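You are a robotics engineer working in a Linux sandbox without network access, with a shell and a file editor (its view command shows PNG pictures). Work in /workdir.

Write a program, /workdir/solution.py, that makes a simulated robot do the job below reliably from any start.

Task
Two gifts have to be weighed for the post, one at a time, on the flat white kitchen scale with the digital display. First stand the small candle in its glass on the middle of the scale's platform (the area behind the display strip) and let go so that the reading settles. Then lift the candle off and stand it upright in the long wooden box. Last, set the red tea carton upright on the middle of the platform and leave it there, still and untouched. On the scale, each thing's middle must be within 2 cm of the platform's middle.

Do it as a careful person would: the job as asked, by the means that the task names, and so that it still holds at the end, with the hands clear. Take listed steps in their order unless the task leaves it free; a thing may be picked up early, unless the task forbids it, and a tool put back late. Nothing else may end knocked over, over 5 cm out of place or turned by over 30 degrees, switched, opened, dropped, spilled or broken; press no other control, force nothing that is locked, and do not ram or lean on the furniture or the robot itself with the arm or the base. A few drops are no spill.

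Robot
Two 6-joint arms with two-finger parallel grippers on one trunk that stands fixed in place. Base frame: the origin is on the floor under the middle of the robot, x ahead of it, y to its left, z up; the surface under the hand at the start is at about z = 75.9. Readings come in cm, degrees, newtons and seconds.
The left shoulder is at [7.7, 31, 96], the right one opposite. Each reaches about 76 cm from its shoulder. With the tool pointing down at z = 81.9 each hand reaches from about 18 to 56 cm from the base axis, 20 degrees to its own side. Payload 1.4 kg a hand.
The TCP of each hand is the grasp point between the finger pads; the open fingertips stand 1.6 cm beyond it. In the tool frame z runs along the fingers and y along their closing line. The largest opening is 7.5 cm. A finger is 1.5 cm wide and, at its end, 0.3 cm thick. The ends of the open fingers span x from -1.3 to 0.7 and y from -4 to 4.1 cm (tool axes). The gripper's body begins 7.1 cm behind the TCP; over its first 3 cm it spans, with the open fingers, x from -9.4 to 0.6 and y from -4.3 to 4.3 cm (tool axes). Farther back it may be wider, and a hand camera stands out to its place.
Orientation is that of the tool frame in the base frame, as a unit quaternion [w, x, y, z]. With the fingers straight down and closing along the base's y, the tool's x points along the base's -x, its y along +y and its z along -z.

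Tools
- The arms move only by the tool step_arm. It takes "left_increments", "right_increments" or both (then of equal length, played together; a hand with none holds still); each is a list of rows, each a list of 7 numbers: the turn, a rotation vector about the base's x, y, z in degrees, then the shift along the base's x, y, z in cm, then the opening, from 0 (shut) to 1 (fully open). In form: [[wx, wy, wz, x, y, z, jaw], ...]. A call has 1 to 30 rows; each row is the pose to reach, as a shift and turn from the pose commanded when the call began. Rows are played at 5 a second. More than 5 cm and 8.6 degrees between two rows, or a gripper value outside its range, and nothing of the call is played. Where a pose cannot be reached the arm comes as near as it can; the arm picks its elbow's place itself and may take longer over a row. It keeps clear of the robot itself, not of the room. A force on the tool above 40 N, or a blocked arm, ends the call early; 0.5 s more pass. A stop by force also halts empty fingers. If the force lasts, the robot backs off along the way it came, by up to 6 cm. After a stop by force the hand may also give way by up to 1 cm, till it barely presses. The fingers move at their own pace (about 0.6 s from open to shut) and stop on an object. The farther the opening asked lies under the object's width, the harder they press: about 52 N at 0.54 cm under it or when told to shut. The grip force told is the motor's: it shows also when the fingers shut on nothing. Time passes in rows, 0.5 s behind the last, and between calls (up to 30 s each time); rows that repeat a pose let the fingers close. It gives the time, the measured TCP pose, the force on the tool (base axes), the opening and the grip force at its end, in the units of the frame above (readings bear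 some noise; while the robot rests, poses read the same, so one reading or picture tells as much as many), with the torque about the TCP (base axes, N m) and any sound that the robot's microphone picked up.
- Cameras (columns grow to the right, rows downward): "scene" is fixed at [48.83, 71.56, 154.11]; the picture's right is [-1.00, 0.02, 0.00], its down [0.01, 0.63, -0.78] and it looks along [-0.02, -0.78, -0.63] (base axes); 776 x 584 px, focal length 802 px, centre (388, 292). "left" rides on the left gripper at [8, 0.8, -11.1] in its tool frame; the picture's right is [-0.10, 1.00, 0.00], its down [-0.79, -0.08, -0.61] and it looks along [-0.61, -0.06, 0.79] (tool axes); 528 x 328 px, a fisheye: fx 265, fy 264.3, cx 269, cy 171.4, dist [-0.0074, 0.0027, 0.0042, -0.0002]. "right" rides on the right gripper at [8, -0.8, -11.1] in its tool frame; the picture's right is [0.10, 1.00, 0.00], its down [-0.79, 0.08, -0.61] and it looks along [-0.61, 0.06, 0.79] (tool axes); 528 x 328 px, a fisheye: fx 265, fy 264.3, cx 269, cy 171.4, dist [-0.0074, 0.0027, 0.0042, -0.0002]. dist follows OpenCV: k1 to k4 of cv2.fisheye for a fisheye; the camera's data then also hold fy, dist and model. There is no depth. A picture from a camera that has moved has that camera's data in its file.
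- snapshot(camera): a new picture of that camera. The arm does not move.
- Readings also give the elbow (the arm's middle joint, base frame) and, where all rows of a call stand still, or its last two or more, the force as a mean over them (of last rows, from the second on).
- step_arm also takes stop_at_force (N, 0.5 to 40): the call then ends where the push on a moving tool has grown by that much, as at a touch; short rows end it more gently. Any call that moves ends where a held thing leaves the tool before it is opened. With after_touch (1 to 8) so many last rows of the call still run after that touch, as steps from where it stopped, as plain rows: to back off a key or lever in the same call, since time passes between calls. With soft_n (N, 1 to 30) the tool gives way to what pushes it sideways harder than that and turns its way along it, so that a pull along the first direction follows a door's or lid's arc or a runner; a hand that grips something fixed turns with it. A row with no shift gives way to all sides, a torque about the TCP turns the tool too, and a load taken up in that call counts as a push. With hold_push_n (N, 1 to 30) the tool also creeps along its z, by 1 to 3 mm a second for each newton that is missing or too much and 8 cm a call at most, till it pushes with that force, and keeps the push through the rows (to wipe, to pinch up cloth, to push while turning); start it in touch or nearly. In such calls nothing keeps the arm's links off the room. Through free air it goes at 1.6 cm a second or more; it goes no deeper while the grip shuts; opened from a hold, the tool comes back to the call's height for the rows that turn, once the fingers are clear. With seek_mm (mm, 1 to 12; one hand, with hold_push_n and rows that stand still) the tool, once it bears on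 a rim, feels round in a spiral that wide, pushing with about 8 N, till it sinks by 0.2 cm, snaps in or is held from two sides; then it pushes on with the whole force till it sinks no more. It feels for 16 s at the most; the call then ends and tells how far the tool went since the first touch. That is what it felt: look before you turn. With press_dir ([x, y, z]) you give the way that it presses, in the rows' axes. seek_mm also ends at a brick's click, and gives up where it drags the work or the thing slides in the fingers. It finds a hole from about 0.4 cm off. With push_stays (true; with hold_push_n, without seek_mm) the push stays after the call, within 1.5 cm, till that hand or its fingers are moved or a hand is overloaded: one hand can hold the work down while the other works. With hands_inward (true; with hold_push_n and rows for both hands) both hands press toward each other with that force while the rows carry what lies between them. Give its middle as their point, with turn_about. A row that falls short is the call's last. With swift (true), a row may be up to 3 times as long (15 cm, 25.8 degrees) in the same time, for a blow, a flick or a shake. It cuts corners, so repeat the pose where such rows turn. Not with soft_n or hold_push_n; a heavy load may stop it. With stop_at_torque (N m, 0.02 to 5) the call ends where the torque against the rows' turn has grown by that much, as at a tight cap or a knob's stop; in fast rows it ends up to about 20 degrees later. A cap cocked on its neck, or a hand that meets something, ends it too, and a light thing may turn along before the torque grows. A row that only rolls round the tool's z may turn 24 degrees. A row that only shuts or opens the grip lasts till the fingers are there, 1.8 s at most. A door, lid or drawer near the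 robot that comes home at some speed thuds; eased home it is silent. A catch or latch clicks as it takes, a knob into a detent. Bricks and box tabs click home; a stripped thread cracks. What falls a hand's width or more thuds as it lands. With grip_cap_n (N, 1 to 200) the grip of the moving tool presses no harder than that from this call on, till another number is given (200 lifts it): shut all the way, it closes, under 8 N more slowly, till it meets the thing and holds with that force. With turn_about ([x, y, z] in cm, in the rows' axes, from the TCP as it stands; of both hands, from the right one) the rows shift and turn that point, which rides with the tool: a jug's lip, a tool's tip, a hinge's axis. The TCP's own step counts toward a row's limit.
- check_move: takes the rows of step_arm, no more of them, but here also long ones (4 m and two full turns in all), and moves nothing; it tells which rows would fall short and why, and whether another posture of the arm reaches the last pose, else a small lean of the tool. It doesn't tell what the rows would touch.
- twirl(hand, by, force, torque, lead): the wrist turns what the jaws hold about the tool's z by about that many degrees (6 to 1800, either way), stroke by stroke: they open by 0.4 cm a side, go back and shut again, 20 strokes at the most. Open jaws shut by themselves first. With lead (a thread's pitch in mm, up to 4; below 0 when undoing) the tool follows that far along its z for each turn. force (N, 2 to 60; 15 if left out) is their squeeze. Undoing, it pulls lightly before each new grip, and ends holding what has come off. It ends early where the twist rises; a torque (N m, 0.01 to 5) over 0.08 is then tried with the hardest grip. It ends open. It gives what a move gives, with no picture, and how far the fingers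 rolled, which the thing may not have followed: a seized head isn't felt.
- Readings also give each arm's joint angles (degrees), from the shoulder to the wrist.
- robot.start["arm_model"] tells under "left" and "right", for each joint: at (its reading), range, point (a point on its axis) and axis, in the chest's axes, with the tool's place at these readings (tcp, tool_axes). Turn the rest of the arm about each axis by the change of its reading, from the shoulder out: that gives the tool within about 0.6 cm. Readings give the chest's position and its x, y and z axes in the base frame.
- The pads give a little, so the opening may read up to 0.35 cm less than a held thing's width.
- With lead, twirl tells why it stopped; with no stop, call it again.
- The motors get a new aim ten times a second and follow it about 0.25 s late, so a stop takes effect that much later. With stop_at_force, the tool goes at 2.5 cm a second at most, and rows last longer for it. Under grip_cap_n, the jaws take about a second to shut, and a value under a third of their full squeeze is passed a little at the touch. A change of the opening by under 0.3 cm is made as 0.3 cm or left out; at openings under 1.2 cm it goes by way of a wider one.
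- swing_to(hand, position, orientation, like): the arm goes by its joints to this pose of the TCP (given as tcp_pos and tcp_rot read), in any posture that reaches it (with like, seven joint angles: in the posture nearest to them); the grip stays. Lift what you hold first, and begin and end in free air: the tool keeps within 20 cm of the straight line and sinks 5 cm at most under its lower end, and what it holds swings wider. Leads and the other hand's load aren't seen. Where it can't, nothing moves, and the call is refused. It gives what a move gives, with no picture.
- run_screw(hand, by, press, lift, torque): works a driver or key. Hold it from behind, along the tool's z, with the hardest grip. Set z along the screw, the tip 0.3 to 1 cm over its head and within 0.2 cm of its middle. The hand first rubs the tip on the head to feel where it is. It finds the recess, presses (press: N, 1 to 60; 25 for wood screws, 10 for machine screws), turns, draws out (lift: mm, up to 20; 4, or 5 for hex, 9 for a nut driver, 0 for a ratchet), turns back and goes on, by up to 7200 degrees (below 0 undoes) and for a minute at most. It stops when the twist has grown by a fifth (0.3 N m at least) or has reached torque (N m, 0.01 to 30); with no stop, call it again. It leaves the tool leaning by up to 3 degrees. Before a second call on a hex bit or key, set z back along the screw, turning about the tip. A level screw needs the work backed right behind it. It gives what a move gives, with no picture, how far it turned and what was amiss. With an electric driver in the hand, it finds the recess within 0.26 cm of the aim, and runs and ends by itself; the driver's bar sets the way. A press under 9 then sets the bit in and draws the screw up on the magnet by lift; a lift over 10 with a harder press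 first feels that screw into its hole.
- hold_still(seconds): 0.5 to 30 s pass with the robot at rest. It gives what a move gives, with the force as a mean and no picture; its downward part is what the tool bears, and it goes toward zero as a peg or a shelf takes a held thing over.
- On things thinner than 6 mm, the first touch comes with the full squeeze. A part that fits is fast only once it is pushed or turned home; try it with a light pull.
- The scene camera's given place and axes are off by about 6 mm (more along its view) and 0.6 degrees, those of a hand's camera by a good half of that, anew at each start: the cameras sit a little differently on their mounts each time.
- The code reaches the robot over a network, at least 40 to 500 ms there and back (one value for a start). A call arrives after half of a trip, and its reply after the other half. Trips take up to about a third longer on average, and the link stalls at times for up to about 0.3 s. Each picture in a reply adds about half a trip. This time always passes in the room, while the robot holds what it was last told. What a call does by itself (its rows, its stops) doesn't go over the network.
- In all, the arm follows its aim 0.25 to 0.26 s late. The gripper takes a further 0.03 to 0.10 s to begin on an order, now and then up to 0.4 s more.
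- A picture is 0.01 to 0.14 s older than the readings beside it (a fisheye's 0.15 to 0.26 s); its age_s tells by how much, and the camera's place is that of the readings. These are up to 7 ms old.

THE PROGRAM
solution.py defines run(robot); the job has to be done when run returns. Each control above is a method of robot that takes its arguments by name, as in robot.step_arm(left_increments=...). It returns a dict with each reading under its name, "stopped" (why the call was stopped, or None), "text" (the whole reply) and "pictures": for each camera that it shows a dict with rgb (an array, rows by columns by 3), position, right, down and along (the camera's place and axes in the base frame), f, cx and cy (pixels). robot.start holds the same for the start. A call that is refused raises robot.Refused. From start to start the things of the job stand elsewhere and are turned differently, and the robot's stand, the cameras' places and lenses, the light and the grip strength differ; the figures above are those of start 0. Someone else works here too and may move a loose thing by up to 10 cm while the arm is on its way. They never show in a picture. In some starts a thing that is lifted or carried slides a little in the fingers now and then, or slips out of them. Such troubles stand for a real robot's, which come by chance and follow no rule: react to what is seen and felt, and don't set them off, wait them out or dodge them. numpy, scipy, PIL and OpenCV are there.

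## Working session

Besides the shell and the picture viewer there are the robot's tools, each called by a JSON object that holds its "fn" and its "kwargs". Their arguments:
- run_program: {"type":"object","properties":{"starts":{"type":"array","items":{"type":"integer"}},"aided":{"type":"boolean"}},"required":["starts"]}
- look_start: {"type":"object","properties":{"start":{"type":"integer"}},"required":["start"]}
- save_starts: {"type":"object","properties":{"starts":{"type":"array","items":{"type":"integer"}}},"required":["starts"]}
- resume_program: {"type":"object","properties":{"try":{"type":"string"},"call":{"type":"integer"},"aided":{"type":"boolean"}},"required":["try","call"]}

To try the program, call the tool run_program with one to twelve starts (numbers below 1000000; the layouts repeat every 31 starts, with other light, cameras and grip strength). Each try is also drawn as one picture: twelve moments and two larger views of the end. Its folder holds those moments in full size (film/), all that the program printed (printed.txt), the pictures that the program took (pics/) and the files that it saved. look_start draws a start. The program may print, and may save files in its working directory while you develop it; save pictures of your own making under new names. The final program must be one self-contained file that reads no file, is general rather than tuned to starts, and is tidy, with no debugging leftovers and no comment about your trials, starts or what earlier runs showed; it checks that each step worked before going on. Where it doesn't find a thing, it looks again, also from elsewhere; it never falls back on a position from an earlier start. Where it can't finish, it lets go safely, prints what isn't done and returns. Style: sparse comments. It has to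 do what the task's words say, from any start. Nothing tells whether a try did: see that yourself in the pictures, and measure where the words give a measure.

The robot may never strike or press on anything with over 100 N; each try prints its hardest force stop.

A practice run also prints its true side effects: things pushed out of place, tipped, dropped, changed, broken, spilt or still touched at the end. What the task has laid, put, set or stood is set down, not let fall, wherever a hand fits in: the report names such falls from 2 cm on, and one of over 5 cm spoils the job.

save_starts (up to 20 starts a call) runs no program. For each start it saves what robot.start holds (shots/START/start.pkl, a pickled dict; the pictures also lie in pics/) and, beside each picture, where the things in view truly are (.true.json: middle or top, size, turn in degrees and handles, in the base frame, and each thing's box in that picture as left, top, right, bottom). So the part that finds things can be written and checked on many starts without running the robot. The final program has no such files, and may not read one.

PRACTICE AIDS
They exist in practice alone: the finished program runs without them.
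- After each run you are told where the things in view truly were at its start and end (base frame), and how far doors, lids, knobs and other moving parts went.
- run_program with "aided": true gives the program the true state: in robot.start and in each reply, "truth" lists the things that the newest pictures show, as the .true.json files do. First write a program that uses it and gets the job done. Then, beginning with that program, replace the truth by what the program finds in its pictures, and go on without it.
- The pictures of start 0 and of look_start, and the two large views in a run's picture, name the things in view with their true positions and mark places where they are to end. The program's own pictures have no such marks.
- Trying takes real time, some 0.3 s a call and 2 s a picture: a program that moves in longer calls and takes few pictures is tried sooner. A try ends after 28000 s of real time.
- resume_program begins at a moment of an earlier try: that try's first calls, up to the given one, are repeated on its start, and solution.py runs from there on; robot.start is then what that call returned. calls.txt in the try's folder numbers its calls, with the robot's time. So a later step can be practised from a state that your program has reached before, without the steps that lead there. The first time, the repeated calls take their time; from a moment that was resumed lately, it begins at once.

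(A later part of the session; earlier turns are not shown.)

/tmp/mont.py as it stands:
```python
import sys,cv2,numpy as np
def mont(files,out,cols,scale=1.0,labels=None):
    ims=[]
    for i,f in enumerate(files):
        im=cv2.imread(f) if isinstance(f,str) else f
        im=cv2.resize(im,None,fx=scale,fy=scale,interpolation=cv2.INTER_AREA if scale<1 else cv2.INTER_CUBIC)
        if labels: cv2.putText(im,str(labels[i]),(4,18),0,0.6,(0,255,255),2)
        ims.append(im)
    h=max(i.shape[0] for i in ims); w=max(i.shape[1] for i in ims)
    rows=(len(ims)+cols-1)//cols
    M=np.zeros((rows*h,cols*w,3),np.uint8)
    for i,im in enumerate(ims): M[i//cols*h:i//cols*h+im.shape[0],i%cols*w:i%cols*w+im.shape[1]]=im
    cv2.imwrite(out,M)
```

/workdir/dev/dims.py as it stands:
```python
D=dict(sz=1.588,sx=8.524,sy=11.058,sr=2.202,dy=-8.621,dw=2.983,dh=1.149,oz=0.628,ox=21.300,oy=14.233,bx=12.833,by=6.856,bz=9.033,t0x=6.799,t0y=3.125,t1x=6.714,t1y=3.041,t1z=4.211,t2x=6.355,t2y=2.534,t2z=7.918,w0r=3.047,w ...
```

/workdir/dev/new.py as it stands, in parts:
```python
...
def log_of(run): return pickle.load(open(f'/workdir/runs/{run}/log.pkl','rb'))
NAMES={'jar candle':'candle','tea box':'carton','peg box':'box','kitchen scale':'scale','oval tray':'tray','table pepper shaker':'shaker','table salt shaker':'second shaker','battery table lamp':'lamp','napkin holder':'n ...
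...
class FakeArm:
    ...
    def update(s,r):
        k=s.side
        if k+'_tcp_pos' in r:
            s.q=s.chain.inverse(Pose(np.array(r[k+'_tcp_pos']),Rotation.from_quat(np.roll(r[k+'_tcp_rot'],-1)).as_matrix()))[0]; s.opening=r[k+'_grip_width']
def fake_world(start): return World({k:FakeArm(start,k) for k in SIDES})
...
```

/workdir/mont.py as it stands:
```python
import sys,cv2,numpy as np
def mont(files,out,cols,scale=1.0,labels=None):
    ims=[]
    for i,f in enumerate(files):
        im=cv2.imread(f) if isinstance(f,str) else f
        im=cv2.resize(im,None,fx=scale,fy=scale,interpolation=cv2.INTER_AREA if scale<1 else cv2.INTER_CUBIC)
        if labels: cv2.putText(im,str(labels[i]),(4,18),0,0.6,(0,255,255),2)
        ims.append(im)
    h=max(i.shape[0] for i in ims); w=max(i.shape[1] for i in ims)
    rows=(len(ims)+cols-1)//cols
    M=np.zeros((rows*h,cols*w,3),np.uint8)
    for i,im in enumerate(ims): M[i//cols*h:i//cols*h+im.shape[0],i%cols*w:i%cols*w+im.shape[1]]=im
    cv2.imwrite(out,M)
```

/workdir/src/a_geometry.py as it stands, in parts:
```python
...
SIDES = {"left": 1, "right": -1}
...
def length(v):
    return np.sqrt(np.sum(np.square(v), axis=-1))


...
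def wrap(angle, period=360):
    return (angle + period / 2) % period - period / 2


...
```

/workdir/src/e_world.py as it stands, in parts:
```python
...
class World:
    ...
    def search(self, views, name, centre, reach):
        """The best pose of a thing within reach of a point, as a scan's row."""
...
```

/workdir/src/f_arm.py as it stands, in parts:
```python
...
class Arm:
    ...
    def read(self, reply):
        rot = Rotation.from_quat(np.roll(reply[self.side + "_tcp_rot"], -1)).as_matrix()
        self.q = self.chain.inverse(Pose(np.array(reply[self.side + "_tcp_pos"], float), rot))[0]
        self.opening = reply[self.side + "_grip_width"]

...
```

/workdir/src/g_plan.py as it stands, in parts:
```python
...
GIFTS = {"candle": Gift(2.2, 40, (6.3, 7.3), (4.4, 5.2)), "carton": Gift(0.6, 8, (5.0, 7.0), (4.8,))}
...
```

View /workdir/runs/007_start4/film.png

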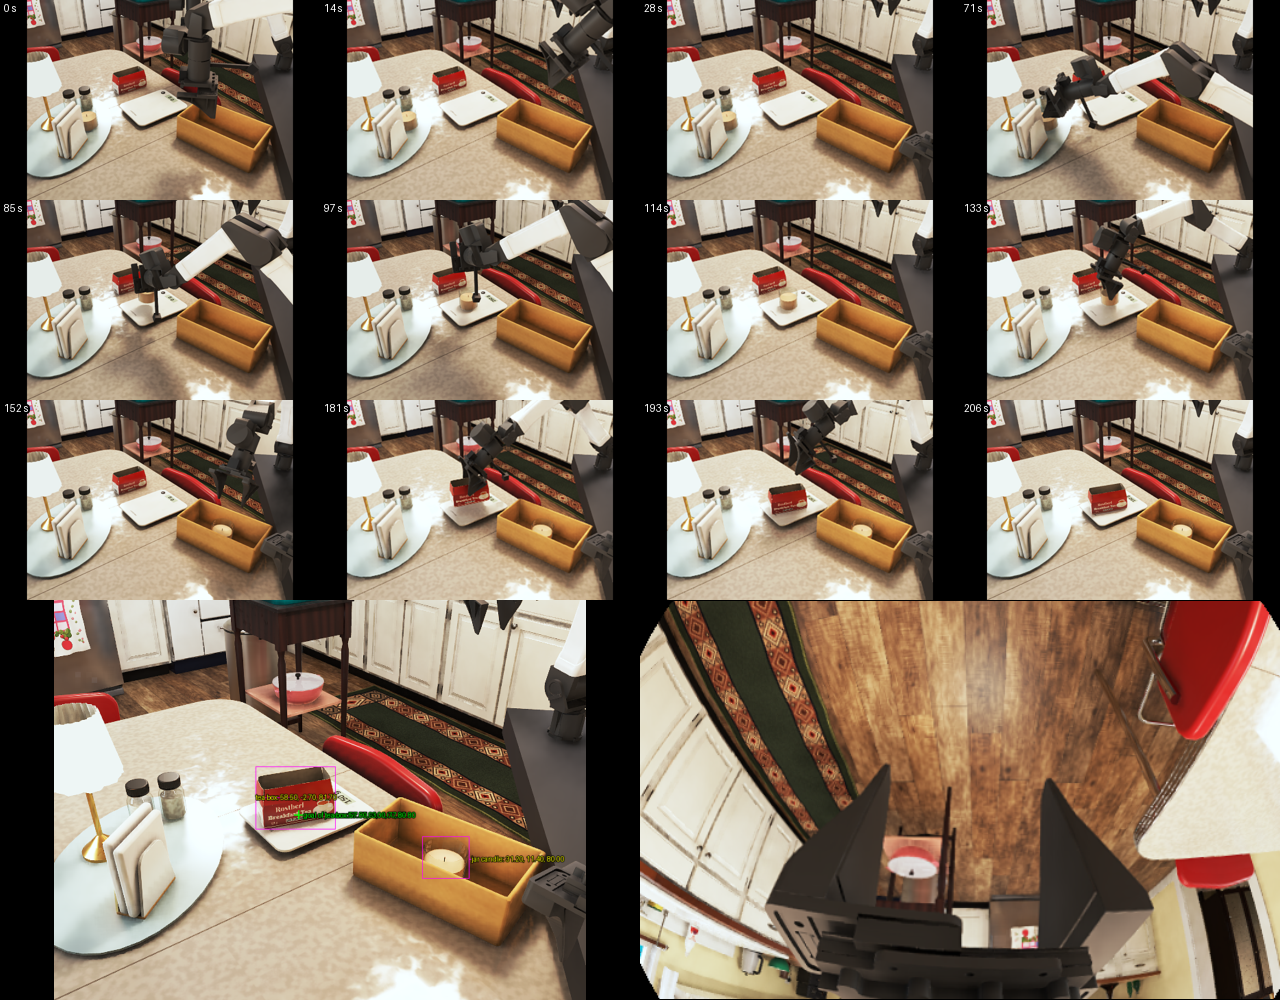

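{"fn": "run_program", "kwargs": {"starts": [3,5,6,7,8,9,10,11,12,13,14,15], "aided": true}}

```text
start 3: the program ran to its end; ended at 287 s after 120 calls; force stops 0; side effects: none; picture: runs/008_start3/film.png
truly, at the start (base frame, cm): jar candle middle [69.8, 11.1, 80.1], turned -135.0 degrees; kitchen scale pan top [50.8, -3.0, 77.8], turned -45.0 degrees; peg box top [25.0, 8.8, 76.7], turned -88.0 degrees; tea box middle [62.9, -19.1, 79.9], turned -135.0 degrees; kitchen scale tare button middle [47.3, -14.2, 77.9], slid to -0.0 (shut 0.0, open 0.2); kitchen scale middle [49.5, -4.2, 76.9], turned -45.0 degrees; peg box middle [25.0, 8.8, 80.5], turned -88.0 degrees
truly, at the end (base frame, cm): jar candle middle [25.4, 8.9, 80.0], turned 131.0 degrees; kitchen scale pan top [50.8, -3.0, 77.8], turned -45.0 degrees; peg box top [25.0, 8.8, 76.7], turned -88.0 degrees; tea box middle [51.1, -2.8, 81.7], turned -148.0 degrees
truly, parts that move: kitchen scale tare button slides from 0 (shut) to 2 (open) mm: -0 at the start, -0 to -0 on the way, -0 at the end; table lamp switch turns from 0 (shut) to 50 (open) degrees: 50 at the start, 50 to 50 on the way, 50 at the end
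Trying again: stopped in row 4 (right hand): the held thing left the tool; the commanded pose is now the measured one
Trying again: stopped in row 7 (right hand): the held thing left the tool; the commanded pose is now the measured one
calls 121 cpu 123

start 5: the program ran to its end; ended at 216 s after 95 calls; force stops 0; side effects: none; picture: runs/008_start5/film.png
truly, at the start (base frame, cm): jar candle middle [71.2, -16.8, 80.1], turned 135.0 degrees; kitchen scale pan top [57.1, 2.3, 77.8], turned -135.0 degrees; tea box middle [41.0, -9.9, 79.9], turned 135.0 degrees; kitchen scale tare button middle [45.9, 5.7, 77.9], slid to -0.0 (shut 0.0, open 0.2); kitchen scale middle [55.9, 3.5, 76.9], turned -135.0 degrees; peg box middle [74.0, 30.3, 80.5], turned -139.0 degrees; table pepper shaker middle [60.0, -21.8, 81.0], turned 135.0 degrees; table salt shaker middle [63.3, -26.5, 81.0], turned 135.0 degrees
truly, at the end (base frame, cm): jar candle middle [69.6, 26.1, 80.0], turned 143.0 degrees; kitchen scale pan top [57.1, 2.3, 77.8], turned -135.0 degrees; peg box top [73.9, 30.2, 76.7], turned -138.0 degrees; tea box middle [57.2, 2.2, 81.7], turned 152.0 degrees
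truly, parts that move: kitchen scale tare button slides from 0 (shut) to 2 (open) mm: -0 at the start, -0 to -0 on the way, -0 at the end; table lamp switch turns from 0 (shut) to 50 (open) degrees: 50 at the start, 50 to 50 on the way, 50 at the end
Trying again: something has been moved
Trying again: stopped in row 7 (left hand): the held thing left the tool; the commanded pose is now the measured one
calls 96 cpu 78

start 6: the program ran to its end; ended at 217 s after 93 calls; force stops 0; side effects: none; picture: runs/008_start6/film.png
truly, at the start (base frame, cm): jar candle middle [73.3, 7.6, 80.1], turned -135.0 degrees; kitchen scale pan top [54.3, -6.5, 77.8], turned -45.0 degrees; peg box top [30.5, 2.1, 76.7], turned 47.0 degrees; tea box middle [66.5, -22.6, 79.9], turned -135.0 degrees; kitchen scale tare button middle [50.8, -17.7, 77.9], slid to -0.0 (shut 0.0, open 0.2); peg box middle [30.5, 2.1, 80.5], turned 47.0 degrees; kitchen scale middle [53.0, -7.8, 76.9], turned -45.0 degrees
truly, at the end (base frame, cm): jar candle middle [30.5, 1.8, 80.0], turned 111.0 degrees; kitchen scale pan top [54.3, -6.5, 77.8], turned -45.0 degrees; peg box top [30.5, 2.1, 76.7], turned 47.0 degrees; tea box middle [54.7, -6.4, 81.7], turned -154.0 degrees
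truly, parts that move: kitchen scale tare button slides from 0 (shut) to 2 (open) mm: -0 at the start, -0 to -0 on the way, -0 at the end; table lamp switch turns from 0 (shut) to 50 (open) degrees: 50 at the start, 50 to 50 on the way, 50 at the end
calls 94 cpu 77

start 7: the program ran to its end; ended at 275 s after 113 calls; force stops 0; side effects: none; picture: runs/008_start7/film.png
truly, at the start (base frame, cm): jar candle middle [69.8, 11.1, 80.1], turned -135.0 degrees; kitchen scale pan top [52.0, -3.8, 77.8], turned -45.0 degrees; peg box top [32.4, 9.8, 76.7], turned 109.0 degrees; tea box middle [62.9, -19.1, 79.9], turned -135.0 degrees; kitchen scale tare button middle [48.6, -15.1, 77.9], slid to -0.0 (shut 0.0, open 0.2); kitchen scale middle [50.8, -5.1, 76.9], turned -45.0 degrees; peg box middle [32.4, 9.8, 80.5], turned 109.0 degrees; table pepper shaker middle [74.8, -0.1, 81.0], turned -135.0 degrees
truly, at the end (base frame, cm): jar candle middle [32.4, 9.4, 80.0], turned 139.0 degrees; kitchen scale pan top [51.9, -3.7, 77.8], turned -45.0 degrees; tea box middle [52.2, -3.7, 81.7], turned -150.0 degrees
truly, parts that move: kitchen scale tare button slides from 0 (shut) to 2 (open) mm: -0 at the start, -0 to -0 on the way, -0 at the end; table lamp switch turns from 0 (shut) to 50 (open) degrees: 50 at the start, 50 to 50 on the way, 50 at the end
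Trying again: stopped in row 6 (right hand): the held thing left the tool; the commanded pose is now the measured one
calls 114 cpu 88

start 8: the program ran to its end; ended at 220 s after 91 calls; force stops 0; side effects: none; picture: runs/008_start8/film.png
truly, at the start (base frame, cm): jar candle middle [76.9, 11.1, 80.1], turned -135.0 degrees; kitchen scale pan top [57.8, -3.0, 77.8], turned -45.0 degrees; peg box top [29.8, 12.4, 76.7], turned 112.0 degrees; tea box middle [70.0, -19.1, 79.9], turned -135.0 degrees; kitchen scale tare button middle [54.4, -14.2, 77.9], slid to -0.0 (shut 0.0, open 0.2); kitchen scale middle [56.6, -4.2, 76.9], turned -45.0 degrees; peg box middle [29.8, 12.4, 80.5], turned 112.0 degrees
truly, at the end (base frame, cm): jar candle middle [30.9, 9.1, 80.0], turned -159.0 degrees; kitchen scale pan top [57.8, -3.0, 77.8], turned -45.0 degrees; peg box top [29.8, 12.4, 76.7], turned 112.0 degrees; tea box middle [58.2, -2.7, 81.7], turned -152.0 degrees
truly, parts that move: kitchen scale tare button slides from 0 (shut) to 2 (open) mm: -0 at the start, -0 to -0 on the way, -0 at the end; table lamp switch turns from 0 (shut) to 50 (open) degrees: 50 at the start, 50 to 50 on the way, 50 at the end
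calls 92 cpu 80

start 9: the program ran to its end; ended at 217 s after 89 calls; force stops 0; side effects: none; picture: runs/008_start9/film.png
truly, at the start (base frame, cm): jar candle middle [71.2, -16.8, 80.1], turned 135.0 degrees; kitchen scale pan top [57.1, 2.3, 77.8], turned -135.0 degrees; peg box top [70.6, 31.7, 76.7], turned -110.0 degrees; tea box middle [41.0, -9.9, 79.9], turned 135.0 degrees; kitchen scale tare button middle [45.9, 5.7, 77.9], slid to -0.0 (shut 0.0, open 0.2); kitchen scale middle [55.9, 3.5, 76.9], turned -135.0 degrees; peg box middle [70.6, 31.7, 80.5], turned -110.0 degrees; table pepper shaker middle [60.0, -21.8, 81.0], turned 135.0 degrees; table salt shaker middle [63.3, -26.5, 81.0], turned 135.0 degrees
truly, at the end (base frame, cm): jar candle middle [69.8, 29.1, 80.0], turned 154.0 degrees; kitchen scale pan top [57.1, 2.3, 77.8], turned -135.0 degrees; tea box middle [57.4, 2.3, 81.7], turned 152.0 degrees
truly, parts that move: kitchen scale tare button slides from 0 (shut) to 2 (open) mm: -0 at the start, -0 to -0 on the way, -0 at the end; table lamp switch turns from 0 (shut) to 50 (open) degrees: 50 at the start, 50 to 50 on the way, 50 at the end
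calls 90 cpu 80

start 10: the program ran to its end; ended at 212 s after 85 calls; force stops 0; side effects: none; picture: runs/008_start10/film.png
truly, at the start (base frame, cm): jar candle middle [71.2, -16.8, 80.1], turned 135.0 degrees; kitchen scale pan top [57.1, 2.3, 77.8], turned -135.0 degrees; tea box middle [41.0, -9.9, 79.9], turned 135.0 degrees; kitchen scale tare button middle [45.9, 5.7, 77.9], slid to -0.0 (shut 0.0, open 0.2); kitchen scale middle [55.9, 3.5, 76.9], turned -135.0 degrees
truly, at the end (base frame, cm): jar candle middle [70.8, 25.0, 80.0], turned 171.0 degrees; tea box middle [57.3, 2.4, 81.7], turned 153.0 degrees
truly, parts that move: kitchen scale tare button slides from 0 (shut) to 2 (open) mm: -0 at the start, -0 to -0 on the way, -0 at the end; table lamp switch turns from 0 (shut) to 50 (open) degrees: 50 at the start, 50 to 50 on the way, 50 at the end
calls 86 cpu 76

start 11: the program ran to its end; ended at 249 s after 105 calls; force stops 0; side effects: none; picture: runs/008_start11/film.png
truly, at the start (base frame, cm): jar candle middle [73.3, 7.6, 80.1], turned -135.0 degrees; kitchen scale pan top [54.3, -6.5, 77.8], turned -45.0 degrees; peg box top [30.4, 1.8, 76.7], turned 47.0 degrees; tea box middle [66.5, -22.6, 79.9], turned -135.0 degrees; peg box middle [30.4, 1.8, 80.5], turned 47.0 degrees; kitchen scale tare button middle [50.8, -17.7, 77.9], slid to -0.0 (shut 0.0, open 0.2); kitchen scale middle [53.0, -7.8, 76.9], turned -45.0 degrees; wad of napkins middle [72.7, 19.2, 83.6], turned -95.0 degrees
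truly, at the end (base frame, cm): jar candle middle [32.6, 3.9, 80.0], turned 123.0 degrees; kitchen scale pan top [54.3, -6.5, 77.8], turned -45.0 degrees; tea box middle [54.4, -6.6, 81.7], turned -154.0 degrees
truly, parts that move: kitchen scale tare button slides from 0 (shut) to 2 (open) mm: -0 at the start, -0 to -0 on the way, -0 at the end; table lamp switch turns from 0 (shut) to 50 (open) degrees: 50 at the start, 50 to 50 on the way, 50 at the end
Trying again: stopped in row 7 (right hand): the held thing left the tool; the commanded pose is now the measured one
calls 106 cpu 86

start 12: the program ran to its end; ended at 220 s after 95 calls; force stops 0; side effects: none; picture: runs/008_start12/film.png
truly, at the start (base frame, cm): jar candle middle [71.2, -16.8, 80.1], turned 135.0 degrees; kitchen scale pan top [57.1, 2.3, 77.8], turned -135.0 degrees; peg box top [70.9, 31.4, 76.7], turned -97.0 degrees; tea box middle [41.0, -9.9, 79.9], turned 135.0 degrees; table pepper shaker middle [60.0, -21.8, 81.0], turned 135.0 degrees; kitchen scale tare button middle [45.9, 5.7, 77.9], slid to -0.0 (shut 0.0, open 0.2); table salt shaker middle [63.3, -26.5, 81.0], turned 135.0 degrees; kitchen scale middle [55.9, 3.5, 76.9], turned -135.0 degrees; battery table lamp middle [72.8, -29.7, 89.8], turned 135.0 degrees; oval tray middle [74.2, -22.6, 76.4], turned -175.0 degrees
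truly, at the end (base frame, cm): jar candle middle [72.1, 34.1, 80.0], turned 157.0 degrees; kitchen scale pan top [57.1, 2.3, 77.8], turned -135.0 degrees; peg box top [70.9, 31.4, 76.7], turned -97.0 degrees; tea box middle [57.1, 2.3, 81.7], turned 152.0 degrees
truly, parts that move: kitchen scale tare button slides from 0 (shut) to 2 (open) mm: -0 at the start, -0 to -0 on the way, -0 at the end; table lamp switch turns from 0 (shut) to 50 (open) degrees: 50 at the start, 50 to 50 on the way, 50 at the end
Trying again: something has been moved
calls 96 cpu 81

start 13: the program ran to its end; ended at 210 s after 93 calls; force stops 0; side effects: none; picture: runs/008_start13/film.png
truly, at the start (base frame, cm): jar candle middle [73.3, 7.6, 80.1], turned -135.0 degrees; kitchen scale pan top [54.3, -6.5, 77.8], turned -45.0 degrees; peg box top [32.0, 5.2, 76.7], turned 134.0 degrees; tea box middle [66.5, -22.6, 79.9], turned -135.0 degrees; peg box middle [32.0, 5.2, 80.5], turned 134.0 degrees; kitchen scale tare button middle [50.8, -17.7, 77.9], slid to -0.0 (shut 0.0, open 0.2); kitchen scale middle [53.0, -7.8, 76.9], turned -45.0 degrees; wad of napkins middle [72.7, 19.2, 83.6], turned -95.0 degrees; wad of napkins middle [74.3, 18.6, 84.0], turned -95.0 degrees; napkin holder middle [73.5, 19.1, 81.8], turned -95.0 degrees
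truly, at the end (base frame, cm): jar candle middle [32.0, 5.1, 80.0], turned -179.0 degrees; kitchen scale pan top [54.3, -6.5, 77.8], turned -45.0 degrees; tea box middle [55.1, -6.1, 81.7], turned -154.0 degrees
truly, parts that move: kitchen scale tare button slides from 0 (shut) to 2 (open) mm: -0 at the start, -0 to -0 on the way, -0 at the end; table lamp switch turns from 0 (shut) to 50 (open) degrees: 50 at the start, 50 to 50 on the way, 50 at the end
calls 94 cpu 77

start 14: the program ran to its end; ended at 235 s after 88 calls; force stops 0; side effects: none; picture: runs/008_start14/film.png
truly, at the start (base frame, cm): jar candle middle [71.2, -16.8, 80.1], turned 135.0 degrees; kitchen scale pan top [57.1, 2.3, 77.8], turned -135.0 degrees; peg box top [68.8, 32.9, 76.7], turned -146.0 degrees; tea box middle [41.0, -9.9, 79.9], turned 135.0 degrees; kitchen scale tare button middle [45.9, 5.7, 77.9], slid to -0.0 (shut 0.0, open 0.2); kitchen scale middle [55.9, 3.5, 76.9], turned -135.0 degrees; table salt shaker middle [63.3, -26.5, 81.0], turned 135.0 degrees; table pepper shaker middle [60.0, -21.8, 81.0], turned 135.0 degrees
truly, at the end (base frame, cm): jar candle middle [66.7, 30.7, 80.0], turned 133.0 degrees; kitchen scale pan top [57.1, 2.3, 77.8], turned -135.0 degrees; peg box top [68.8, 32.9, 76.7], turned -146.0 degrees; tea box middle [57.7, 2.1, 81.7], turned 151.0 degrees
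truly, parts that move: kitchen scale tare button slides from 0 (shut) to 2 (open) mm: -0 at the start, -0 to -0 on the way, -0 at the end; table lamp switch turns from 0 (shut) to 50 (open) degrees: 50 at the start, 50 to 50 on the way, 50 at the end
calls 89 cpu 86

start 15: the program ran to its end; ended at 263 s after 116 calls; force stops 0; side effects: none; picture: runs/008_start15/film.png
truly, at the start (base frame, cm): jar candle middle [73.3, 7.6, 80.1], turned -135.0 degrees; kitchen scale pan top [54.3, -6.5, 77.8], turned -45.0 degrees; peg box top [32.1, 7.4, 76.7], turned 180.0 degrees; tea box middle [66.5, -22.6, 79.9], turned -135.0 degrees; peg box middle [32.1, 7.4, 80.5], turned 180.0 degrees; kitchen scale tare button middle [50.8, -17.7, 77.9], slid to -0.0 (shut 0.0, open 0.2); kitchen scale middle [53.0, -7.8, 76.9], turned -45.0 degrees; wad of napkins middle [72.7, 19.2, 83.6], turned -95.0 degrees; wad of napkins middle [74.4, 18.6, 84.0], turned -95.0 degrees; napkin holder middle [73.5, 19.1, 81.8], turned -95.0 degrees
truly, at the end (base frame, cm): jar candle middle [31.9, 7.3, 80.0], turned -86.0 degrees; kitchen scale pan top [54.3, -6.5, 77.8], turned -45.0 degrees; tea box middle [54.6, -6.3, 81.7], turned -155.0 degrees
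truly, parts that move: kitchen scale tare button slides from 0 (shut) to 2 (open) mm: -0 at the start, -0 to -0 on the way, -0 at the end; table lamp switch turns from 0 (shut) to 50 (open) degrees: 50 at the start, 50 to 50 on the way, 50 at the end
Trying again: stopped in row 6 (right hand): the held thing left the tool; the commanded pose is now the measured one
calls 117 cpu 85
```

```bash
cd /workdir; cat > dev/ev.py <<'E'
exec(open('/workdir/dev/new.py').read())
def digest(run):
    L=log_of(run); last={}; print('==',run)
    notes={}
    for l in open(f'/workdir/runs/{run}/dev.txt'):
        if l.startswith('[') and any(k in l for k in ('AGAIN','MOVED','SOUND','Traceback','find scale in [\'scene\']')): notes.setdefault(int(l[1:].split()[0]),[]).append(l.split('] ',1)[1].strip()[:110])
    prev=None; held=None
    for i,(k,r) in enumerate(L):
        now={NAMES[t['name']]:t for t in r.get('truth',[]) if t['name'] in NAMES and 'centre' in t}
        w={s:r.get(s+'_grip_width') for s in SIDES}
        if w['left'] is not None:
            h=[s for s in SIDES if 4<w[s]<7.3]; was=held; held=h[0] if h else None
        else: was=held
        for n,t in now.items():
            if n in last:
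                d=np.array(t['centre'])-last[n]['centre']; dy=wrap(t['yaw']-last[n]['yaw'])
                if (length(d)>.35 or abs(dy)>4 or abs(t['tilt']-last[n]['tilt'])>2) and (not (held and was and n in GIFTS) or t['tilt']>3): print('  ',i,k,n,last[n]['centre'],'->',t['centre'],'dyaw',dy,'tilt',t['tilt'],'held' if held else '')
            last[n]=t
        if was and not held:
            pan=[t for t in r.get('truth',[]) if t['name']=='kitchen scale pan']
            for n in GIFTS:
                if n in last and pan and length(np.subtract(last[n]['centre'],pan[0]['top'])[:2])<6: print('  ',i,n,'on scale, off by %.1f'%length(np.subtract(last[n]['centre'],pan[0]['top'])[:2]))
        for x in notes.get(i,[]): print('  ',i,x)
for r in sys.argv[1:]: digest(os.path.basename(r))
E
python3 dev/ev.py runs/008_start{3,5,7,11,12,14,15} | grep -v "^   13 find"
```

```text
== 008_start3
   32 candle on scale, off by 0.3
   53 step_arm candle [50.5, -3.5, 82.9] -> [51.2, -3.5, 81.1] dyaw 10.0 tilt 0 
   53 candle on scale, off by 0.6
   53 AGAIN stopped in row 4 (right hand): the held thing left the tool; the commanded pose is now the measured one
   56 MOVED candle [-0.34 48.43 -4.92  0.  ] [ 0.52 50.86 -4.09  0.  ]
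   69 step_arm candle [50.7, -3.7, 83.1] -> [51.4, -4.1, 81.1] dyaw -21.0 tilt 0 
   69 candle on scale, off by 1.3
   69 AGAIN stopped in row 7 (right hand): the held thing left the tool; the commanded pose is now the measured one
   72 MOVED candle [-0.37 47.67 -2.79  0.  ] [ 0.48 51.12 -4.53  0.  ]
   115 carton on scale, off by 0.4
== 008_start5
   33 candle on scale, off by 0.4
   67 step_arm carton [41.0, -9.9, 79.9] -> [31.9, -14.1, 79.9] dyaw 3.0 tilt 0 
   69 MOVED carton [ -0.08  40.98 -10.37 137.06] [  0.3   32.43 -14.42 137.35]
   69 AGAIN something has been moved
   84 AGAIN stopped in row 7 (left hand): the held thing left the tool; the commanded pose is now the measured one
   90 carton on scale, off by 0.1
== 008_start7
   39 candle on scale, off by 0.4
   57 step_arm candle [51.7, -4.5, 83.0] -> [32.8, 9.6, 90.6] dyaw -2.0 tilt 4 held
   60 step_arm candle [32.8, 9.6, 90.6] -> [32.3, 9.3, 80.6] dyaw -1.0 tilt 4 held
   76 AGAIN stopped in row 6 (right hand): the held thing left the tool; the commanded pose is now the measured one
   86 carton on scale, off by 1.7
   108 carton on scale, off by 0.3
== 008_start11
   32 candle on scale, off by 0.3
   77 AGAIN stopped in row 7 (right hand): the held thing left the tool; the commanded pose is now the measured one
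   81 MOVED carton [  0.05  62.39 -17.16  40.23] [  0.52  64.94 -22.11  42.62]
   100 carton on scale, off by 0.1
== 008_start12
   37 candle on scale, off by 0.3
   65 step_arm carton [41.0, -9.9, 79.9] -> [34.7, -9.5, 79.9] dyaw 1.0 tilt 0 
   66 snapshot carton [34.7, -9.5, 79.9] -> [32.7, -9.3, 79.9] dyaw 0.0 tilt 0 
   67 MOVED carton [ -0.28  40.09 -10.07 132.72] [  0.29  33.26  -8.05 137.38]
   67 AGAIN something has been moved
   69 MOVED carton [ -0.26  34.69  -8.72 134.85] [  0.62  32.14  -8.94 134.2 ]
   90 carton on scale, off by 0.0
== 008_start14
   35 candle on scale, off by 0.6
   83 carton on scale, off by 0.6
== 008_start15
   32 candle on scale, off by 0.4
   77 AGAIN stopped in row 6 (right hand): the held thing left the tool; the commanded pose is now the measured one
   87 carton on scale, off by 1.6
   111 carton on scale, off by 0.4
```

```bash
cd /workdir; cat > dev/tr.py <<'E'
exec(open('/workdir/dev/new.py').read())
L=log_of(sys.argv[1]); a,b=int(sys.argv[2]),int(sys.argv[3]); s=sys.argv[4]; n=sys.argv[5]
for i in range(a,b+1):
    k,r=L[i]; t=[t for t in r.get('truth',[]) if NAMES.get(t['name'])==n and 'centre' in t]
    print(i,k[:4],len(r['kw'].get(s+'_increments',[])) if 'kw' in r else '',r.get(s+'_tcp_pos',''),r.get(s+'_grip_width',''),r.get(s+'_grasp_force',''),r.get(s+'_contact_force',''),'|',*[(x['centre'],x['yaw'],x['tilt']) for x in t],(r.get('stopped') or '')[:50],[ (x,r[x]) for x in r if 'sound' in x or 'heard' in x] or '')
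E
python3 dev/tr.py 008_start7 72 90 right carton; echo; python3 dev/tr.py 008_start11 73 80 right carton;echo; python3 dev/tr.py 008_start5 80 90 left carton; echo;  python3 dev/tr.py 007_start1 77 84 left carton; echo; python3 dev/tr.py 008_start3 49 56 right candle;  python3 dev/tr.py 008_start3 65 70 right candle
```

```text
72 snap 0     | ([62.9, -19.1, 79.9], -135.0, 0)  
73 step 7 [63.01, -18.69, 81.22] 7.49 0.0 [-7.2, -1.7, 0.2] | ([62.9, -19.1, 79.9], -135.0, 0)  
74 snap 0     | ([62.9, -19.1, 79.9], -135.0, 0)  
75 step 4 [63.18, -18.55, 81.28] 6.46 11.4 [2.7, -0.7, 2.5] | ([63.0, -19.1, 79.9], -135.0, 0)  
76 step 6 [63.0, -18.83, 84.32] 6.02 10.7 [0.2, 0.1, 0.5] | ([62.4, -19.4, 79.9], -137.0, 0) stopped in row 6 (right hand): the held thing left 
77 step 14 [52.15, -3.4, 86.3] 5.98 8.8 [3.9, 1.1, -2.4] | ([51.5, -4.5, 81.7], -150.0, 1)  
78 snap 0     | ([51.5, -4.5, 81.7], -150.0, 1)  
79 snap 0     | ([51.5, -4.5, 81.7], -150.0, 1)  
80 step 6 [53.27, -2.42, 85.84] 5.98 8.9 [-4.7, -3.9, 5.2] | ([52.6, -3.5, 81.7], -150.0, 0)  
81 step 2 [53.48, -2.44, 85.71] 5.98 9.4 [-7.0, -4.3, 6.0] | ([52.7, -3.4, 81.7], -150.0, 0)  
82 step 2 [53.41, -2.31, 85.74] 5.98 9.1 [2.0, 0.5, 8.6] | ([52.7, -3.4, 81.7], -150.0, 0)  
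83 step 2 [53.42, -2.38, 85.71] 5.98 9.1 [2.1, 1.6, 7.9] | ([52.7, -3.4, 81.7], -150.0, 0)  
84 step 2 [53.42, -2.41, 85.7] 5.98 9.3 [2.5, 1.0, 7.8] | ([52.7, -3.4, 81.7], -150.0, 0)  
85 step 7 [54.11, -1.97, 85.61] 5.98 9.4 [-4.6, -3.4, 6.7] | ([53.4, -3.0, 81.7], -150.0, 0)  
86 step 4 [53.53, -2.24, 83.74] 7.49 0.1 [0.1, -0.6, 1.9] | ([53.4, -3.0, 81.7], -150.0, 0)  
87 step 13 [50.63, -3.95, 94.36] 7.49 0.1 [0.4, 0.1, -1.9] | ([53.4, -3.0, 81.7], -150.0, 0)  
88 snap 0     | ([53.4, -3.0, 81.7], -150.0, 0)  
89 snap 0     | ([53.4, -3.0, 81.7], -150.0, 0)  
90 step 5 [49.68, -4.65, 92.2] 7.49 0.2 [-3.4, -1.5, -1.8] | ([53.4, -3.0, 81.7], -150.0, 0)  

73 snap 0     | ([66.5, -22.6, 79.9], -135.0, 0)  
74 step 4 [66.37, -22.68, 81.39] 6.51 9.2 [1.1, -0.6, -0.3] | ([66.5, -22.7, 79.9], -135.0, 0)  
75 step 6 [65.54, -23.17, 82.76] 6.51 9.2 [7.3, 0.2, -2.8] | ([65.6, -22.9, 81.2], -135.0, 1)  
76 snap 0     | ([65.6, -22.9, 81.2], -135.0, 1)  
77 step 15 [61.94, -17.48, 87.31] 4.37 0.0 [0.9, 0.1, -0.7] | ([64.9, -22.2, 79.9], -138.0, 0) stopped in row 7 (right hand): the held thing left 
78 step 4 [61.94, -17.44, 87.31] 7.49 0.1 [-1.3, -0.8, 0.1] | ([64.9, -22.2, 79.9], -138.0, 0)  
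79 step 8 [62.37, -17.35, 94.13] 7.49 0.1 [6.2, 0.8, -0.1] | ([64.9, -22.2, 79.9], -138.0, 0)  
80 snap 0     | ([64.9, -22.2, 79.9], -138.0, 0)  

80 snap 0     | ([31.9, -14.1, 79.9], 138.0, 0)  
81 step 7 [32.09, -14.29, 81.29] 7.48 0.1 [-3.0, 4.5, 0.7] | ([31.9, -14.1, 79.9], 138.0, 0)  
82 snap 0     | ([31.9, -14.1, 79.9], 138.0, 0)  
83 step 4 [32.33, -14.57, 81.41] 6.47 11.4 [-1.9, 3.1, 2.1] | ([31.8, -14.2, 79.9], 138.0, 0)  
84 step 7 [32.04, -14.03, 83.82] 6.02 9.0 [0.3, -0.6, 0.2] | ([31.6, -13.6, 79.9], 138.0, 0) stopped in row 7 (left hand): the held thing left  
85 step 20 [57.22, 1.78, 86.18] 6.02 9.1 [2.7, -2.1, -1.3] | ([56.5, 1.9, 82.4], 151.0, 1)  
86 snap 0     | ([56.5, 1.9, 82.4], 151.0, 1)  
87 snap 0     | ([56.5, 1.9, 82.4], 151.0, 1)  
88 step 5 [57.99, 2.14, 86.08] 6.02 9.0 [8.4, -3.7, -0.9] | ([57.3, 2.2, 82.2], 152.0, 1)  
89 step 5 [57.88, 2.17, 85.5] 5.99 8.7 [7.5, -3.2, 0.7] | ([57.2, 2.2, 81.7], 152.0, 0)  
90 step 4 [57.93, 2.14, 85.53] 7.5 0.1 [7.6, -3.7, 1.3] | ([57.2, 2.2, 81.7], 152.0, 0)  

77 snap 0     | ([41.0, -9.9, 79.9], 135.0, 0)  
78 step 4 [41.2, -10.45, 81.41] 6.5 10.4 [-2.2, 3.2, 1.1] | ([40.9, -10.0, 79.9], 135.0, 0)  
79 step 7 [40.3, -9.54, 83.31] 6.5 10.7 [0.2, 0.2, -3.8] | ([40.1, -9.0, 81.7], 135.0, 1)  
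80 snap 0     | ([40.1, -9.0, 81.7], 135.0, 1)  
81 step 15 [45.37, -6.98, 87.13] 4.36 0.0 [-0.3, -0.6, 0.7] | ([40.4, -9.2, 79.9], 135.0, 0) stopped in row 6 (left hand): the held thing left  
82 step 4 [45.34, -7.02, 87.15] 7.46 0.1 [0.4, -0.1, 0.5] | ([40.4, -9.2, 79.9], 135.0, 0)  
83 step 8 [45.63, -7.06, 93.22] 7.46 0.0 [-0.6, 1.0, -2.8] | ([40.4, -9.2, 79.9], 135.0, 0)  
84 snap 0     | ([40.4, -9.2, 79.9], 135.0, 0)  

49 snap 0     | ([51.0, -3.2, 81.1], 152.0, 0)  
50 step 4 [50.75, -2.5, 83.92] 6.67 36.4 [-1.0, 0.0, 0.2] | ([51.0, -3.2, 81.1], 152.0, 0)  
51 step 7 [50.26, -2.71, 85.84] 6.67 36.3 [3.4, 2.8, -3.6] | ([50.5, -3.5, 82.9], 152.0, 1)  
52 snap 0     | ([50.5, -3.5, 82.9], 152.0, 1)  
53 step 21 [47.95, -4.2, 91.93] 0.31 0.1 [0.9, 0.8, -1.3] | ([51.2, -3.5, 81.1], 162.0, 0) stopped in row 4 (right hand): the held thing left 
54 step 4 [47.94, -4.2, 91.91] 7.49 0.0 [0.1, 0.4, 0.2] | ([51.2, -3.5, 81.1], 162.0, 0)  
55 snap 0     | ([51.2, -3.5, 81.1], 162.0, 0)  
56 snap 0     | ([51.2, -3.5, 81.1], 162.0, 0)  
65 snap 0     | ([51.2, -3.5, 81.1], 162.0, 0)  
66 step 4 [50.95, -2.79, 83.59] 6.9 37.0 [-5.2, -3.7, 0.6] | ([51.2, -3.5, 81.1], 161.0, 0)  
67 step 7 [50.51, -2.95, 85.75] 6.9 36.7 [-1.0, 0.0, -4.9] | ([50.7, -3.7, 83.1], 161.0, 1)  
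68 snap 0     | ([50.7, -3.7, 83.1], 161.0, 1)  
69 step 22 [48.03, -1.39, 94.67] 0.59 0.1 [-5.5, -3.4, -2.1] | ([51.4, -4.1, 81.1], 140.0, 0) stopped in row 7 (right hand): the held thing left 
70 step 4 [48.04, -1.4, 94.69] 7.49 0.1 [-0.1, 0.3, -0.1] | ([51.4, -4.1, 81.1], 140.0, 0)  
```

```bash
cd /workdir; sed -n '/^\[3[0-9] /p' runs/007_start2/dev.txt | grep -E "view|candle" | cut -c1-170 | head -12; cat > dev/margins.py <<'E'
import sys,re,glob,numpy as np
F={};
for run in sys.argv[1:]:
    t=open(run+'/dev.txt').read()
    n=len(re.findall(r"find candle",t)); out=[]
    for name in ('scale','box','carton','tray','lamp','shaker','second shaker','napkins','candle'):
        m=re.search(r"find %s in \['scene', [^\]]*\] (.*)"%name,t)
        rows=[np.array(x.split(),float) for x in re.findall(r"\[([^\]]*)\]",m.group(1))]
        out.append('%s %.2f'%(name[:4],rows[0][0]))
    errs={}
    for l in t.split('\n'):
        m=re.search(r"   (\w+) true .* err \[([^\]]*)\]",l)
        if m: errs.setdefault(m.group(1),[]).append(np.linalg.norm(np.array(m.group(2).split(),float)))
    print(run[5:],'surveys',n,' '.join(out),'| maxerr',' '.join('%s %.1f'%(k[:4],max(v)) for k,v in errs.items()))
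E
python3 dev/margins.py runs/00[78]_*
```

```text
[36 t97]  view 13 left carton:0.73/0.7
[36 t97]  view 14 scene scale:0.90/0.1 box:0.69/0.3 tray:0.77/0.6 lamp:0.41/0.7 shaker:0.88/1.0 second:0.90/1.0 napkin:0.49/1.0
[36 t97]     candle true [54.6 -6.8 81.1] tilt 0 err [-0.69  0.32  0.  ] yaw 0.0 
007_start0 surveys 1 scal 1.68 box 1.56 cart 1.49 tray 0.56 lamp 0.53 shak 1.34 seco 1.09 napk 0.81 cand 1.32 | maxerr scal 0.7 box 0.6 cart 1.1 cand 0.8
007_start1 surveys 1 scal 2.05 box 1.36 cart 1.50 tray 0.99 lamp 0.75 shak 1.27 seco 1.07 napk 0.45 cand 1.11 | maxerr scal 0.4 cart 0.4 cand 0.7 box 0.5
007_start2 surveys 2 scal 1.59 box 1.71 cart 1.49 tray 0.70 lamp 0.56 shak 1.22 seco 0.86 napk 0.82 cand 1.44 | maxerr scal 1.0 box 1.1 cart 1.1 cand 1.1
007_start4 surveys 1 scal 1.67 box 1.55 cart 1.47 tray 0.51 lamp 0.77 shak 0.77 seco 0.68 napk 0.80 cand 0.86 | maxerr scal 0.9 box 0.9 cart 1.1 cand 1.0
008_start10 surveys 1 scal 2.42 box 1.36 cart 1.48 tray 1.07 lamp 0.98 shak 1.51 seco 1.32 napk 0.49 cand 1.24 | maxerr scal 0.7 cart 0.6 cand 0.5 box 0.7
008_start11 surveys 1 scal 1.45 box 1.62 cart 1.54 tray 0.64 lamp 0.60 shak 1.21 seco 0.98 napk 0.80 cand 1.29 | maxerr scal 0.7 box 0.9 cart 0.9 cand 0.7
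008_start12 surveys 1 scal 2.17 box 1.39 cart 1.42 tray 1.08 lamp 0.97 shak 1.86 seco 1.61 napk 0.60 cand 1.28 | maxerr scal 0.6 cart 1.8 cand 0.9 box 0.7
008_start13 surveys 1 scal 1.54 box 1.57 cart 1.57 tray 0.64 lamp 0.65 shak 1.17 seco 0.75 napk 0.76 cand 1.20 | maxerr scal 0.4 box 0.4 cart 0.5 cand 0.4
008_start14 surveys 1 scal 2.39 box 1.41 cart 1.46 tray 1.16 lamp 0.85 shak 1.92 seco 1.74 napk 0.41 cand 1.26 | maxerr scal 0.7 cart 0.8 cand 1.2 box 1.1
008_start15 surveys 1 scal 1.58 box 1.51 cart 1.56 tray 0.83 lamp 0.72 shak 1.37 seco 0.78 napk 0.85 cand 1.25 | maxerr scal 0.4 box 0.3 cart 2.8 cand 0.5
008_start3 surveys 1 scal 1.94 box 1.66 cart 1.74 tray 0.72 lamp 0.79 shak 1.28 seco 0.77 napk 0.87 cand 1.29 | maxerr scal 0.7 box 0.3 cart 0.9 cand 0.8
008_start5 surveys 1 scal 2.32 box 1.34 cart 1.32 tray 1.07 lamp 0.83 shak 1.38 seco 1.23 napk 0.49 cand 1.35 | maxerr scal 0.8 cart 0.7 cand 0.8 box 0.8
008_start6 surveys 1 scal 1.47 box 1.58 cart 1.51 tray 0.56 lamp 0.42 shak 1.19 seco 0.65 napk 0.71 cand 1.17 | maxerr scal 0.8 box 0.9 cart 0.9 cand 0.8
008_start7 surveys 1 scal 1.50 box 1.12 cart 1.78 tray 0.76 lamp 0.79 shak 1.79 seco 1.25 napk 0.80 cand 1.21 | maxerr scal 1.4 box 1.6 cart 3.1 cand 2.7
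008_start8 surveys 1 scal 1.96 box 1.44 cart 1.59 tray 0.57 lamp 0.58 shak 0.87 seco 0.61 napk 0.85 cand 0.97 | maxerr scal 0.5 box 0.4 cart 0.7 cand 0.7
008_start9 surveys 1 scal 2.32 box 1.23 cart 1.52 tray 0.99 lamp 0.80 shak 1.24 seco 1.22 napk 0.38 cand 1.18 | maxerr scal 1.1 cart 1.2 cand 1.4 box 0.9
```

```bash
cd /workdir; grep -E "view|true" runs/008_start7/dev.txt | cut -c1-150 | sed -n '1,75p' | grep -vE "box true|carton true"
```

```text
[13 t32]  view 0 scene scale:0.77/0.9 box:0.84/0.1 carton:0.70/1.0 tray:0.78/0.9 lamp:0.52/0.9 shaker:0.88/1.0 second:0.90/1.0 napkin:0.49/1.0 candle:
[13 t32]  view 1 left scale:0.74/0.5 box:0.79/0.7 carton:0.80/0.7 tray:0.49/0.6 shaker:0.88/0.9 napkin:0.60/0.8
[13 t32]  view 2 left scale:0.67/0.7 box:0.80/0.3 carton:0.76/1.0 tray:0.56/0.7 lamp:0.61/0.6 shaker:0.88/1.0 second:0.88/1.0 napkin:0.63/1.0 candle:0
[13 t32]  view 3 right scale:0.71/0.8 box:0.64/0.9 carton:0.69/0.6 tray:0.72/0.3 napkin:0.51/0.2 candle:0.68/0.8
[13 t32]  view 4 right scale:0.63/1.0 box:0.68/1.0 carton:0.73/1.0 tray:0.44/0.7 lamp:0.78/0.9 shaker:0.43/0.5 second:0.67/0.4 napkin:0.58/1.0 candle:
[13 t32]     scale true [50.73 -5.07 76.9 ] tilt 0 err [ 0.49 -0.16  0.  ] yaw -0.2 
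[13 t32]     candle true [69.8 11.1 80.1] tilt 0 err [ 0.6  -0.45  0.  ] yaw 0.0 
[16 t68]  view 5 left scale:0.81/0.1 tray:0.60/0.6 lamp:0.75/0.4 shaker:0.43/1.0 second:0.78/0.5 napkin:0.62/0.9 candle:0.63/1.0
[16 t68]  view 6 scene scale:0.87/0.2 box:0.73/0.7 tray:0.75/0.7 lamp:0.53/0.9 shaker:0.88/1.0 second:0.90/1.0 napkin:0.51/1.0 candle:0.75/0.6
[16 t68]     scale true [50.73 -5.07 76.9 ] tilt 0 err [ 0.82 -0.25  0.01] yaw -0.2 
[16 t68]     candle true [69.8 11.1 80.1] tilt 0 err [ 1.04 -0.58  0.01] yaw 0.0 
[19 t74]  view 7 left tray:0.54/0.5 lamp:0.62/0.2 shaker:0.55/1.0 second:0.58/0.4 napkin:0.51/0.8 candle:0.56/1.0
[19 t74]     scale true [50.73 -5.07 76.9 ] tilt 0 err [ 0.89 -0.31  0.01] yaw -0.2 
[19 t74]     candle true [69.8 11.1 80.1] tilt 0 err [ 1.33 -0.61  0.02] yaw 0.0 
[21 t77]  view 8 left tray:0.48/0.4 lamp:0.41/0.1 shaker:0.64/1.0 second:0.58/0.5 napkin:0.58/0.7 candle:0.58/1.0
[21 t77]     scale true [50.73 -5.07 76.9 ] tilt 0 err [ 0.99 -0.35  0.01] yaw -0.2 
[21 t77]     candle true [69.8 11.1 80.1] tilt 0 err [ 1.6  -0.77  0.02] yaw 0.0 
[27 t86]  view 9 left tray:0.46/0.3 shaker:0.60/0.8 napkin:0.58/0.7 candle:0.61/0.9
[27 t86]     scale true [50.73 -5.07 76.9 ] tilt 0 err [ 1.11 -0.4   0.01] yaw -0.3 
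[27 t86]     candle true [69.7 11.2 80.1] tilt 0 err [ 2.09 -0.98  0.02] yaw 0.0 
[30 t90]  view 10 left tray:0.35/0.2 shaker:0.68/1.0 second:0.61/0.4 napkin:0.58/0.7 candle:0.64/0.9
[30 t90]     scale true [50.73 -5.07 76.9 ] tilt 0 err [ 1.23 -0.44  0.01] yaw -0.3 
[30 t90]     candle true [69.7 11.2 80.1] tilt 0 err [ 2.49 -1.13  0.03] yaw 0.0 
[33 t95]  view 11 left tray:0.51/0.1 lamp:0.37/0.1 shaker:0.66/1.0 second:0.63/1.0 napkin:0.55/0.8 candle:0.67/1.0
[33 t95]     scale true [50.73 -5.07 76.9 ] tilt 0 err [ 1.28 -0.45  0.01] yaw -0.4 
[33 t95]     candle true [69.3 11.4 81.7] tilt 0 err [ 2.24 -1.11  0.15] yaw 0.0 [ 0.05  0.21 -0.13 -0.05  0.02  0.02]
[36 t103]  view 12 left scale:0.73/0.5 box:0.75/0.1 carton:0.67/0.4 tray:0.69/0.2 shaker:0.62/1.0 candle:0.75/1.0
[36 t103]  view 13 scene scale:0.87/0.2 box:0.73/0.7 carton:0.50/0.1 tray:0.77/0.9 lamp:0.51/0.9 shaker:0.89/1.0 second:0.90/1.0 napkin:0.50/1.0
[36 t103]     scale true [50.73 -5.07 76.9 ] tilt 0 err [ 1.34 -0.45  0.01] yaw -0.4 
[36 t103]     candle true [51.4 -3.6 84.3] tilt 1 err [ 1.45 -0.29  0.07] yaw 0.0 [ 0.14 -0.19 -0.27 -0.03 -0.01 -0.  ]
[42 t115]  view 14 left carton:0.70/0.7 shaker:0.89/0.5
[42 t115]  view 15 scene scale:0.84/0.4 box:0.74/0.8 carton:0.63/0.2 tray:0.76/0.9 lamp:0.51/0.9 shaker:0.89/1.0 second:0.90/1.0 napkin:0.49/1.0 candl
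[42 t115]     scale true [50.73 -5.07 76.9 ] tilt 0 err [ 1.36 -0.43  0.01] yaw -0.4 
[42 t115]     candle true [52.2 -4.2 81.1] tilt 0 err [ 1.27 -0.42  0.  ] yaw 0.0 
[47 t139]  view 16 right scale:0.80/0.3 box:0.75/0.3 carton:0.71/1.0 tray:0.62/0.5 lamp:0.80/0.5 shaker:0.43/0.5 second:0.57/0.5 napkin:0.66/0.3 candl
[47 t139]  view 17 scene scale:0.76/0.8 box:0.83/0.1 carton:0.67/0.6 tray:0.76/0.9 lamp:0.53/0.9 shaker:0.89/1.0 second:0.90/1.0 napkin:0.51/1.0 candl
[47 t139]     scale true [50.73 -5.07 76.9 ] tilt 0 err [ 1.22 -0.58  0.01] yaw -0.5 
[47 t139]     candle true [52.2 -4.2 81.1] tilt 0 err [ 1.11 -0.69 -0.  ] yaw 0.0 
[49 t144]  view 18 right scale:0.79/0.3 box:0.70/0.3 carton:0.74/0.8 tray:0.42/0.1 lamp:0.79/0.5 shaker:0.44/0.5 napkin:0.72/0.1 candle:0.61/1.0
[49 t144]     scale true [50.73 -5.07 76.9 ] tilt 0 err [ 1.18 -0.64  0.01] yaw -0.6 
[49 t144]     candle true [52.2 -4.2 81.1] tilt 0 err [ 1.05 -0.8   0.  ] yaw 0.0 
[51 t148]  view 19 right scale:0.80/0.3 box:0.62/0.2 carton:0.69/0.7 lamp:0.81/0.4 napkin:0.75/0.1 candle:0.57/1.0
[51 t148]     scale true [50.73 -5.07 76.9 ] tilt 0 err [ 1.16 -0.67  0.01] yaw -0.7 
[51 t148]     candle true [52.2 -4.2 81.1] tilt 0 err [ 1.11 -0.72  0.  ] yaw 0.0 
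[53 t151]  view 20 right scale:0.78/0.3 box:0.51/0.2 carton:0.67/0.6 lamp:0.76/0.2 napkin:0.73/0.1 candle:0.56/0.9
[53 t151]     scale true [50.73 -5.07 76.9 ] tilt 0 err [ 1.14 -0.69  0.01] yaw -0.7 
[53 t151]     candle true [52.2 -4.2 81.1] tilt 0 err [ 1.02 -0.71  0.01] yaw 0.0 
[56 t156]  view 21 right scale:0.76/0.3 box:0.60/0.2 carton:0.68/0.6 lamp:0.80/0.2 candle:0.63/0.7
[56 t156]     scale true [50.73 -5.07 76.9 ] tilt 0 err [ 1.12 -0.69  0.02] yaw -0.8 
```

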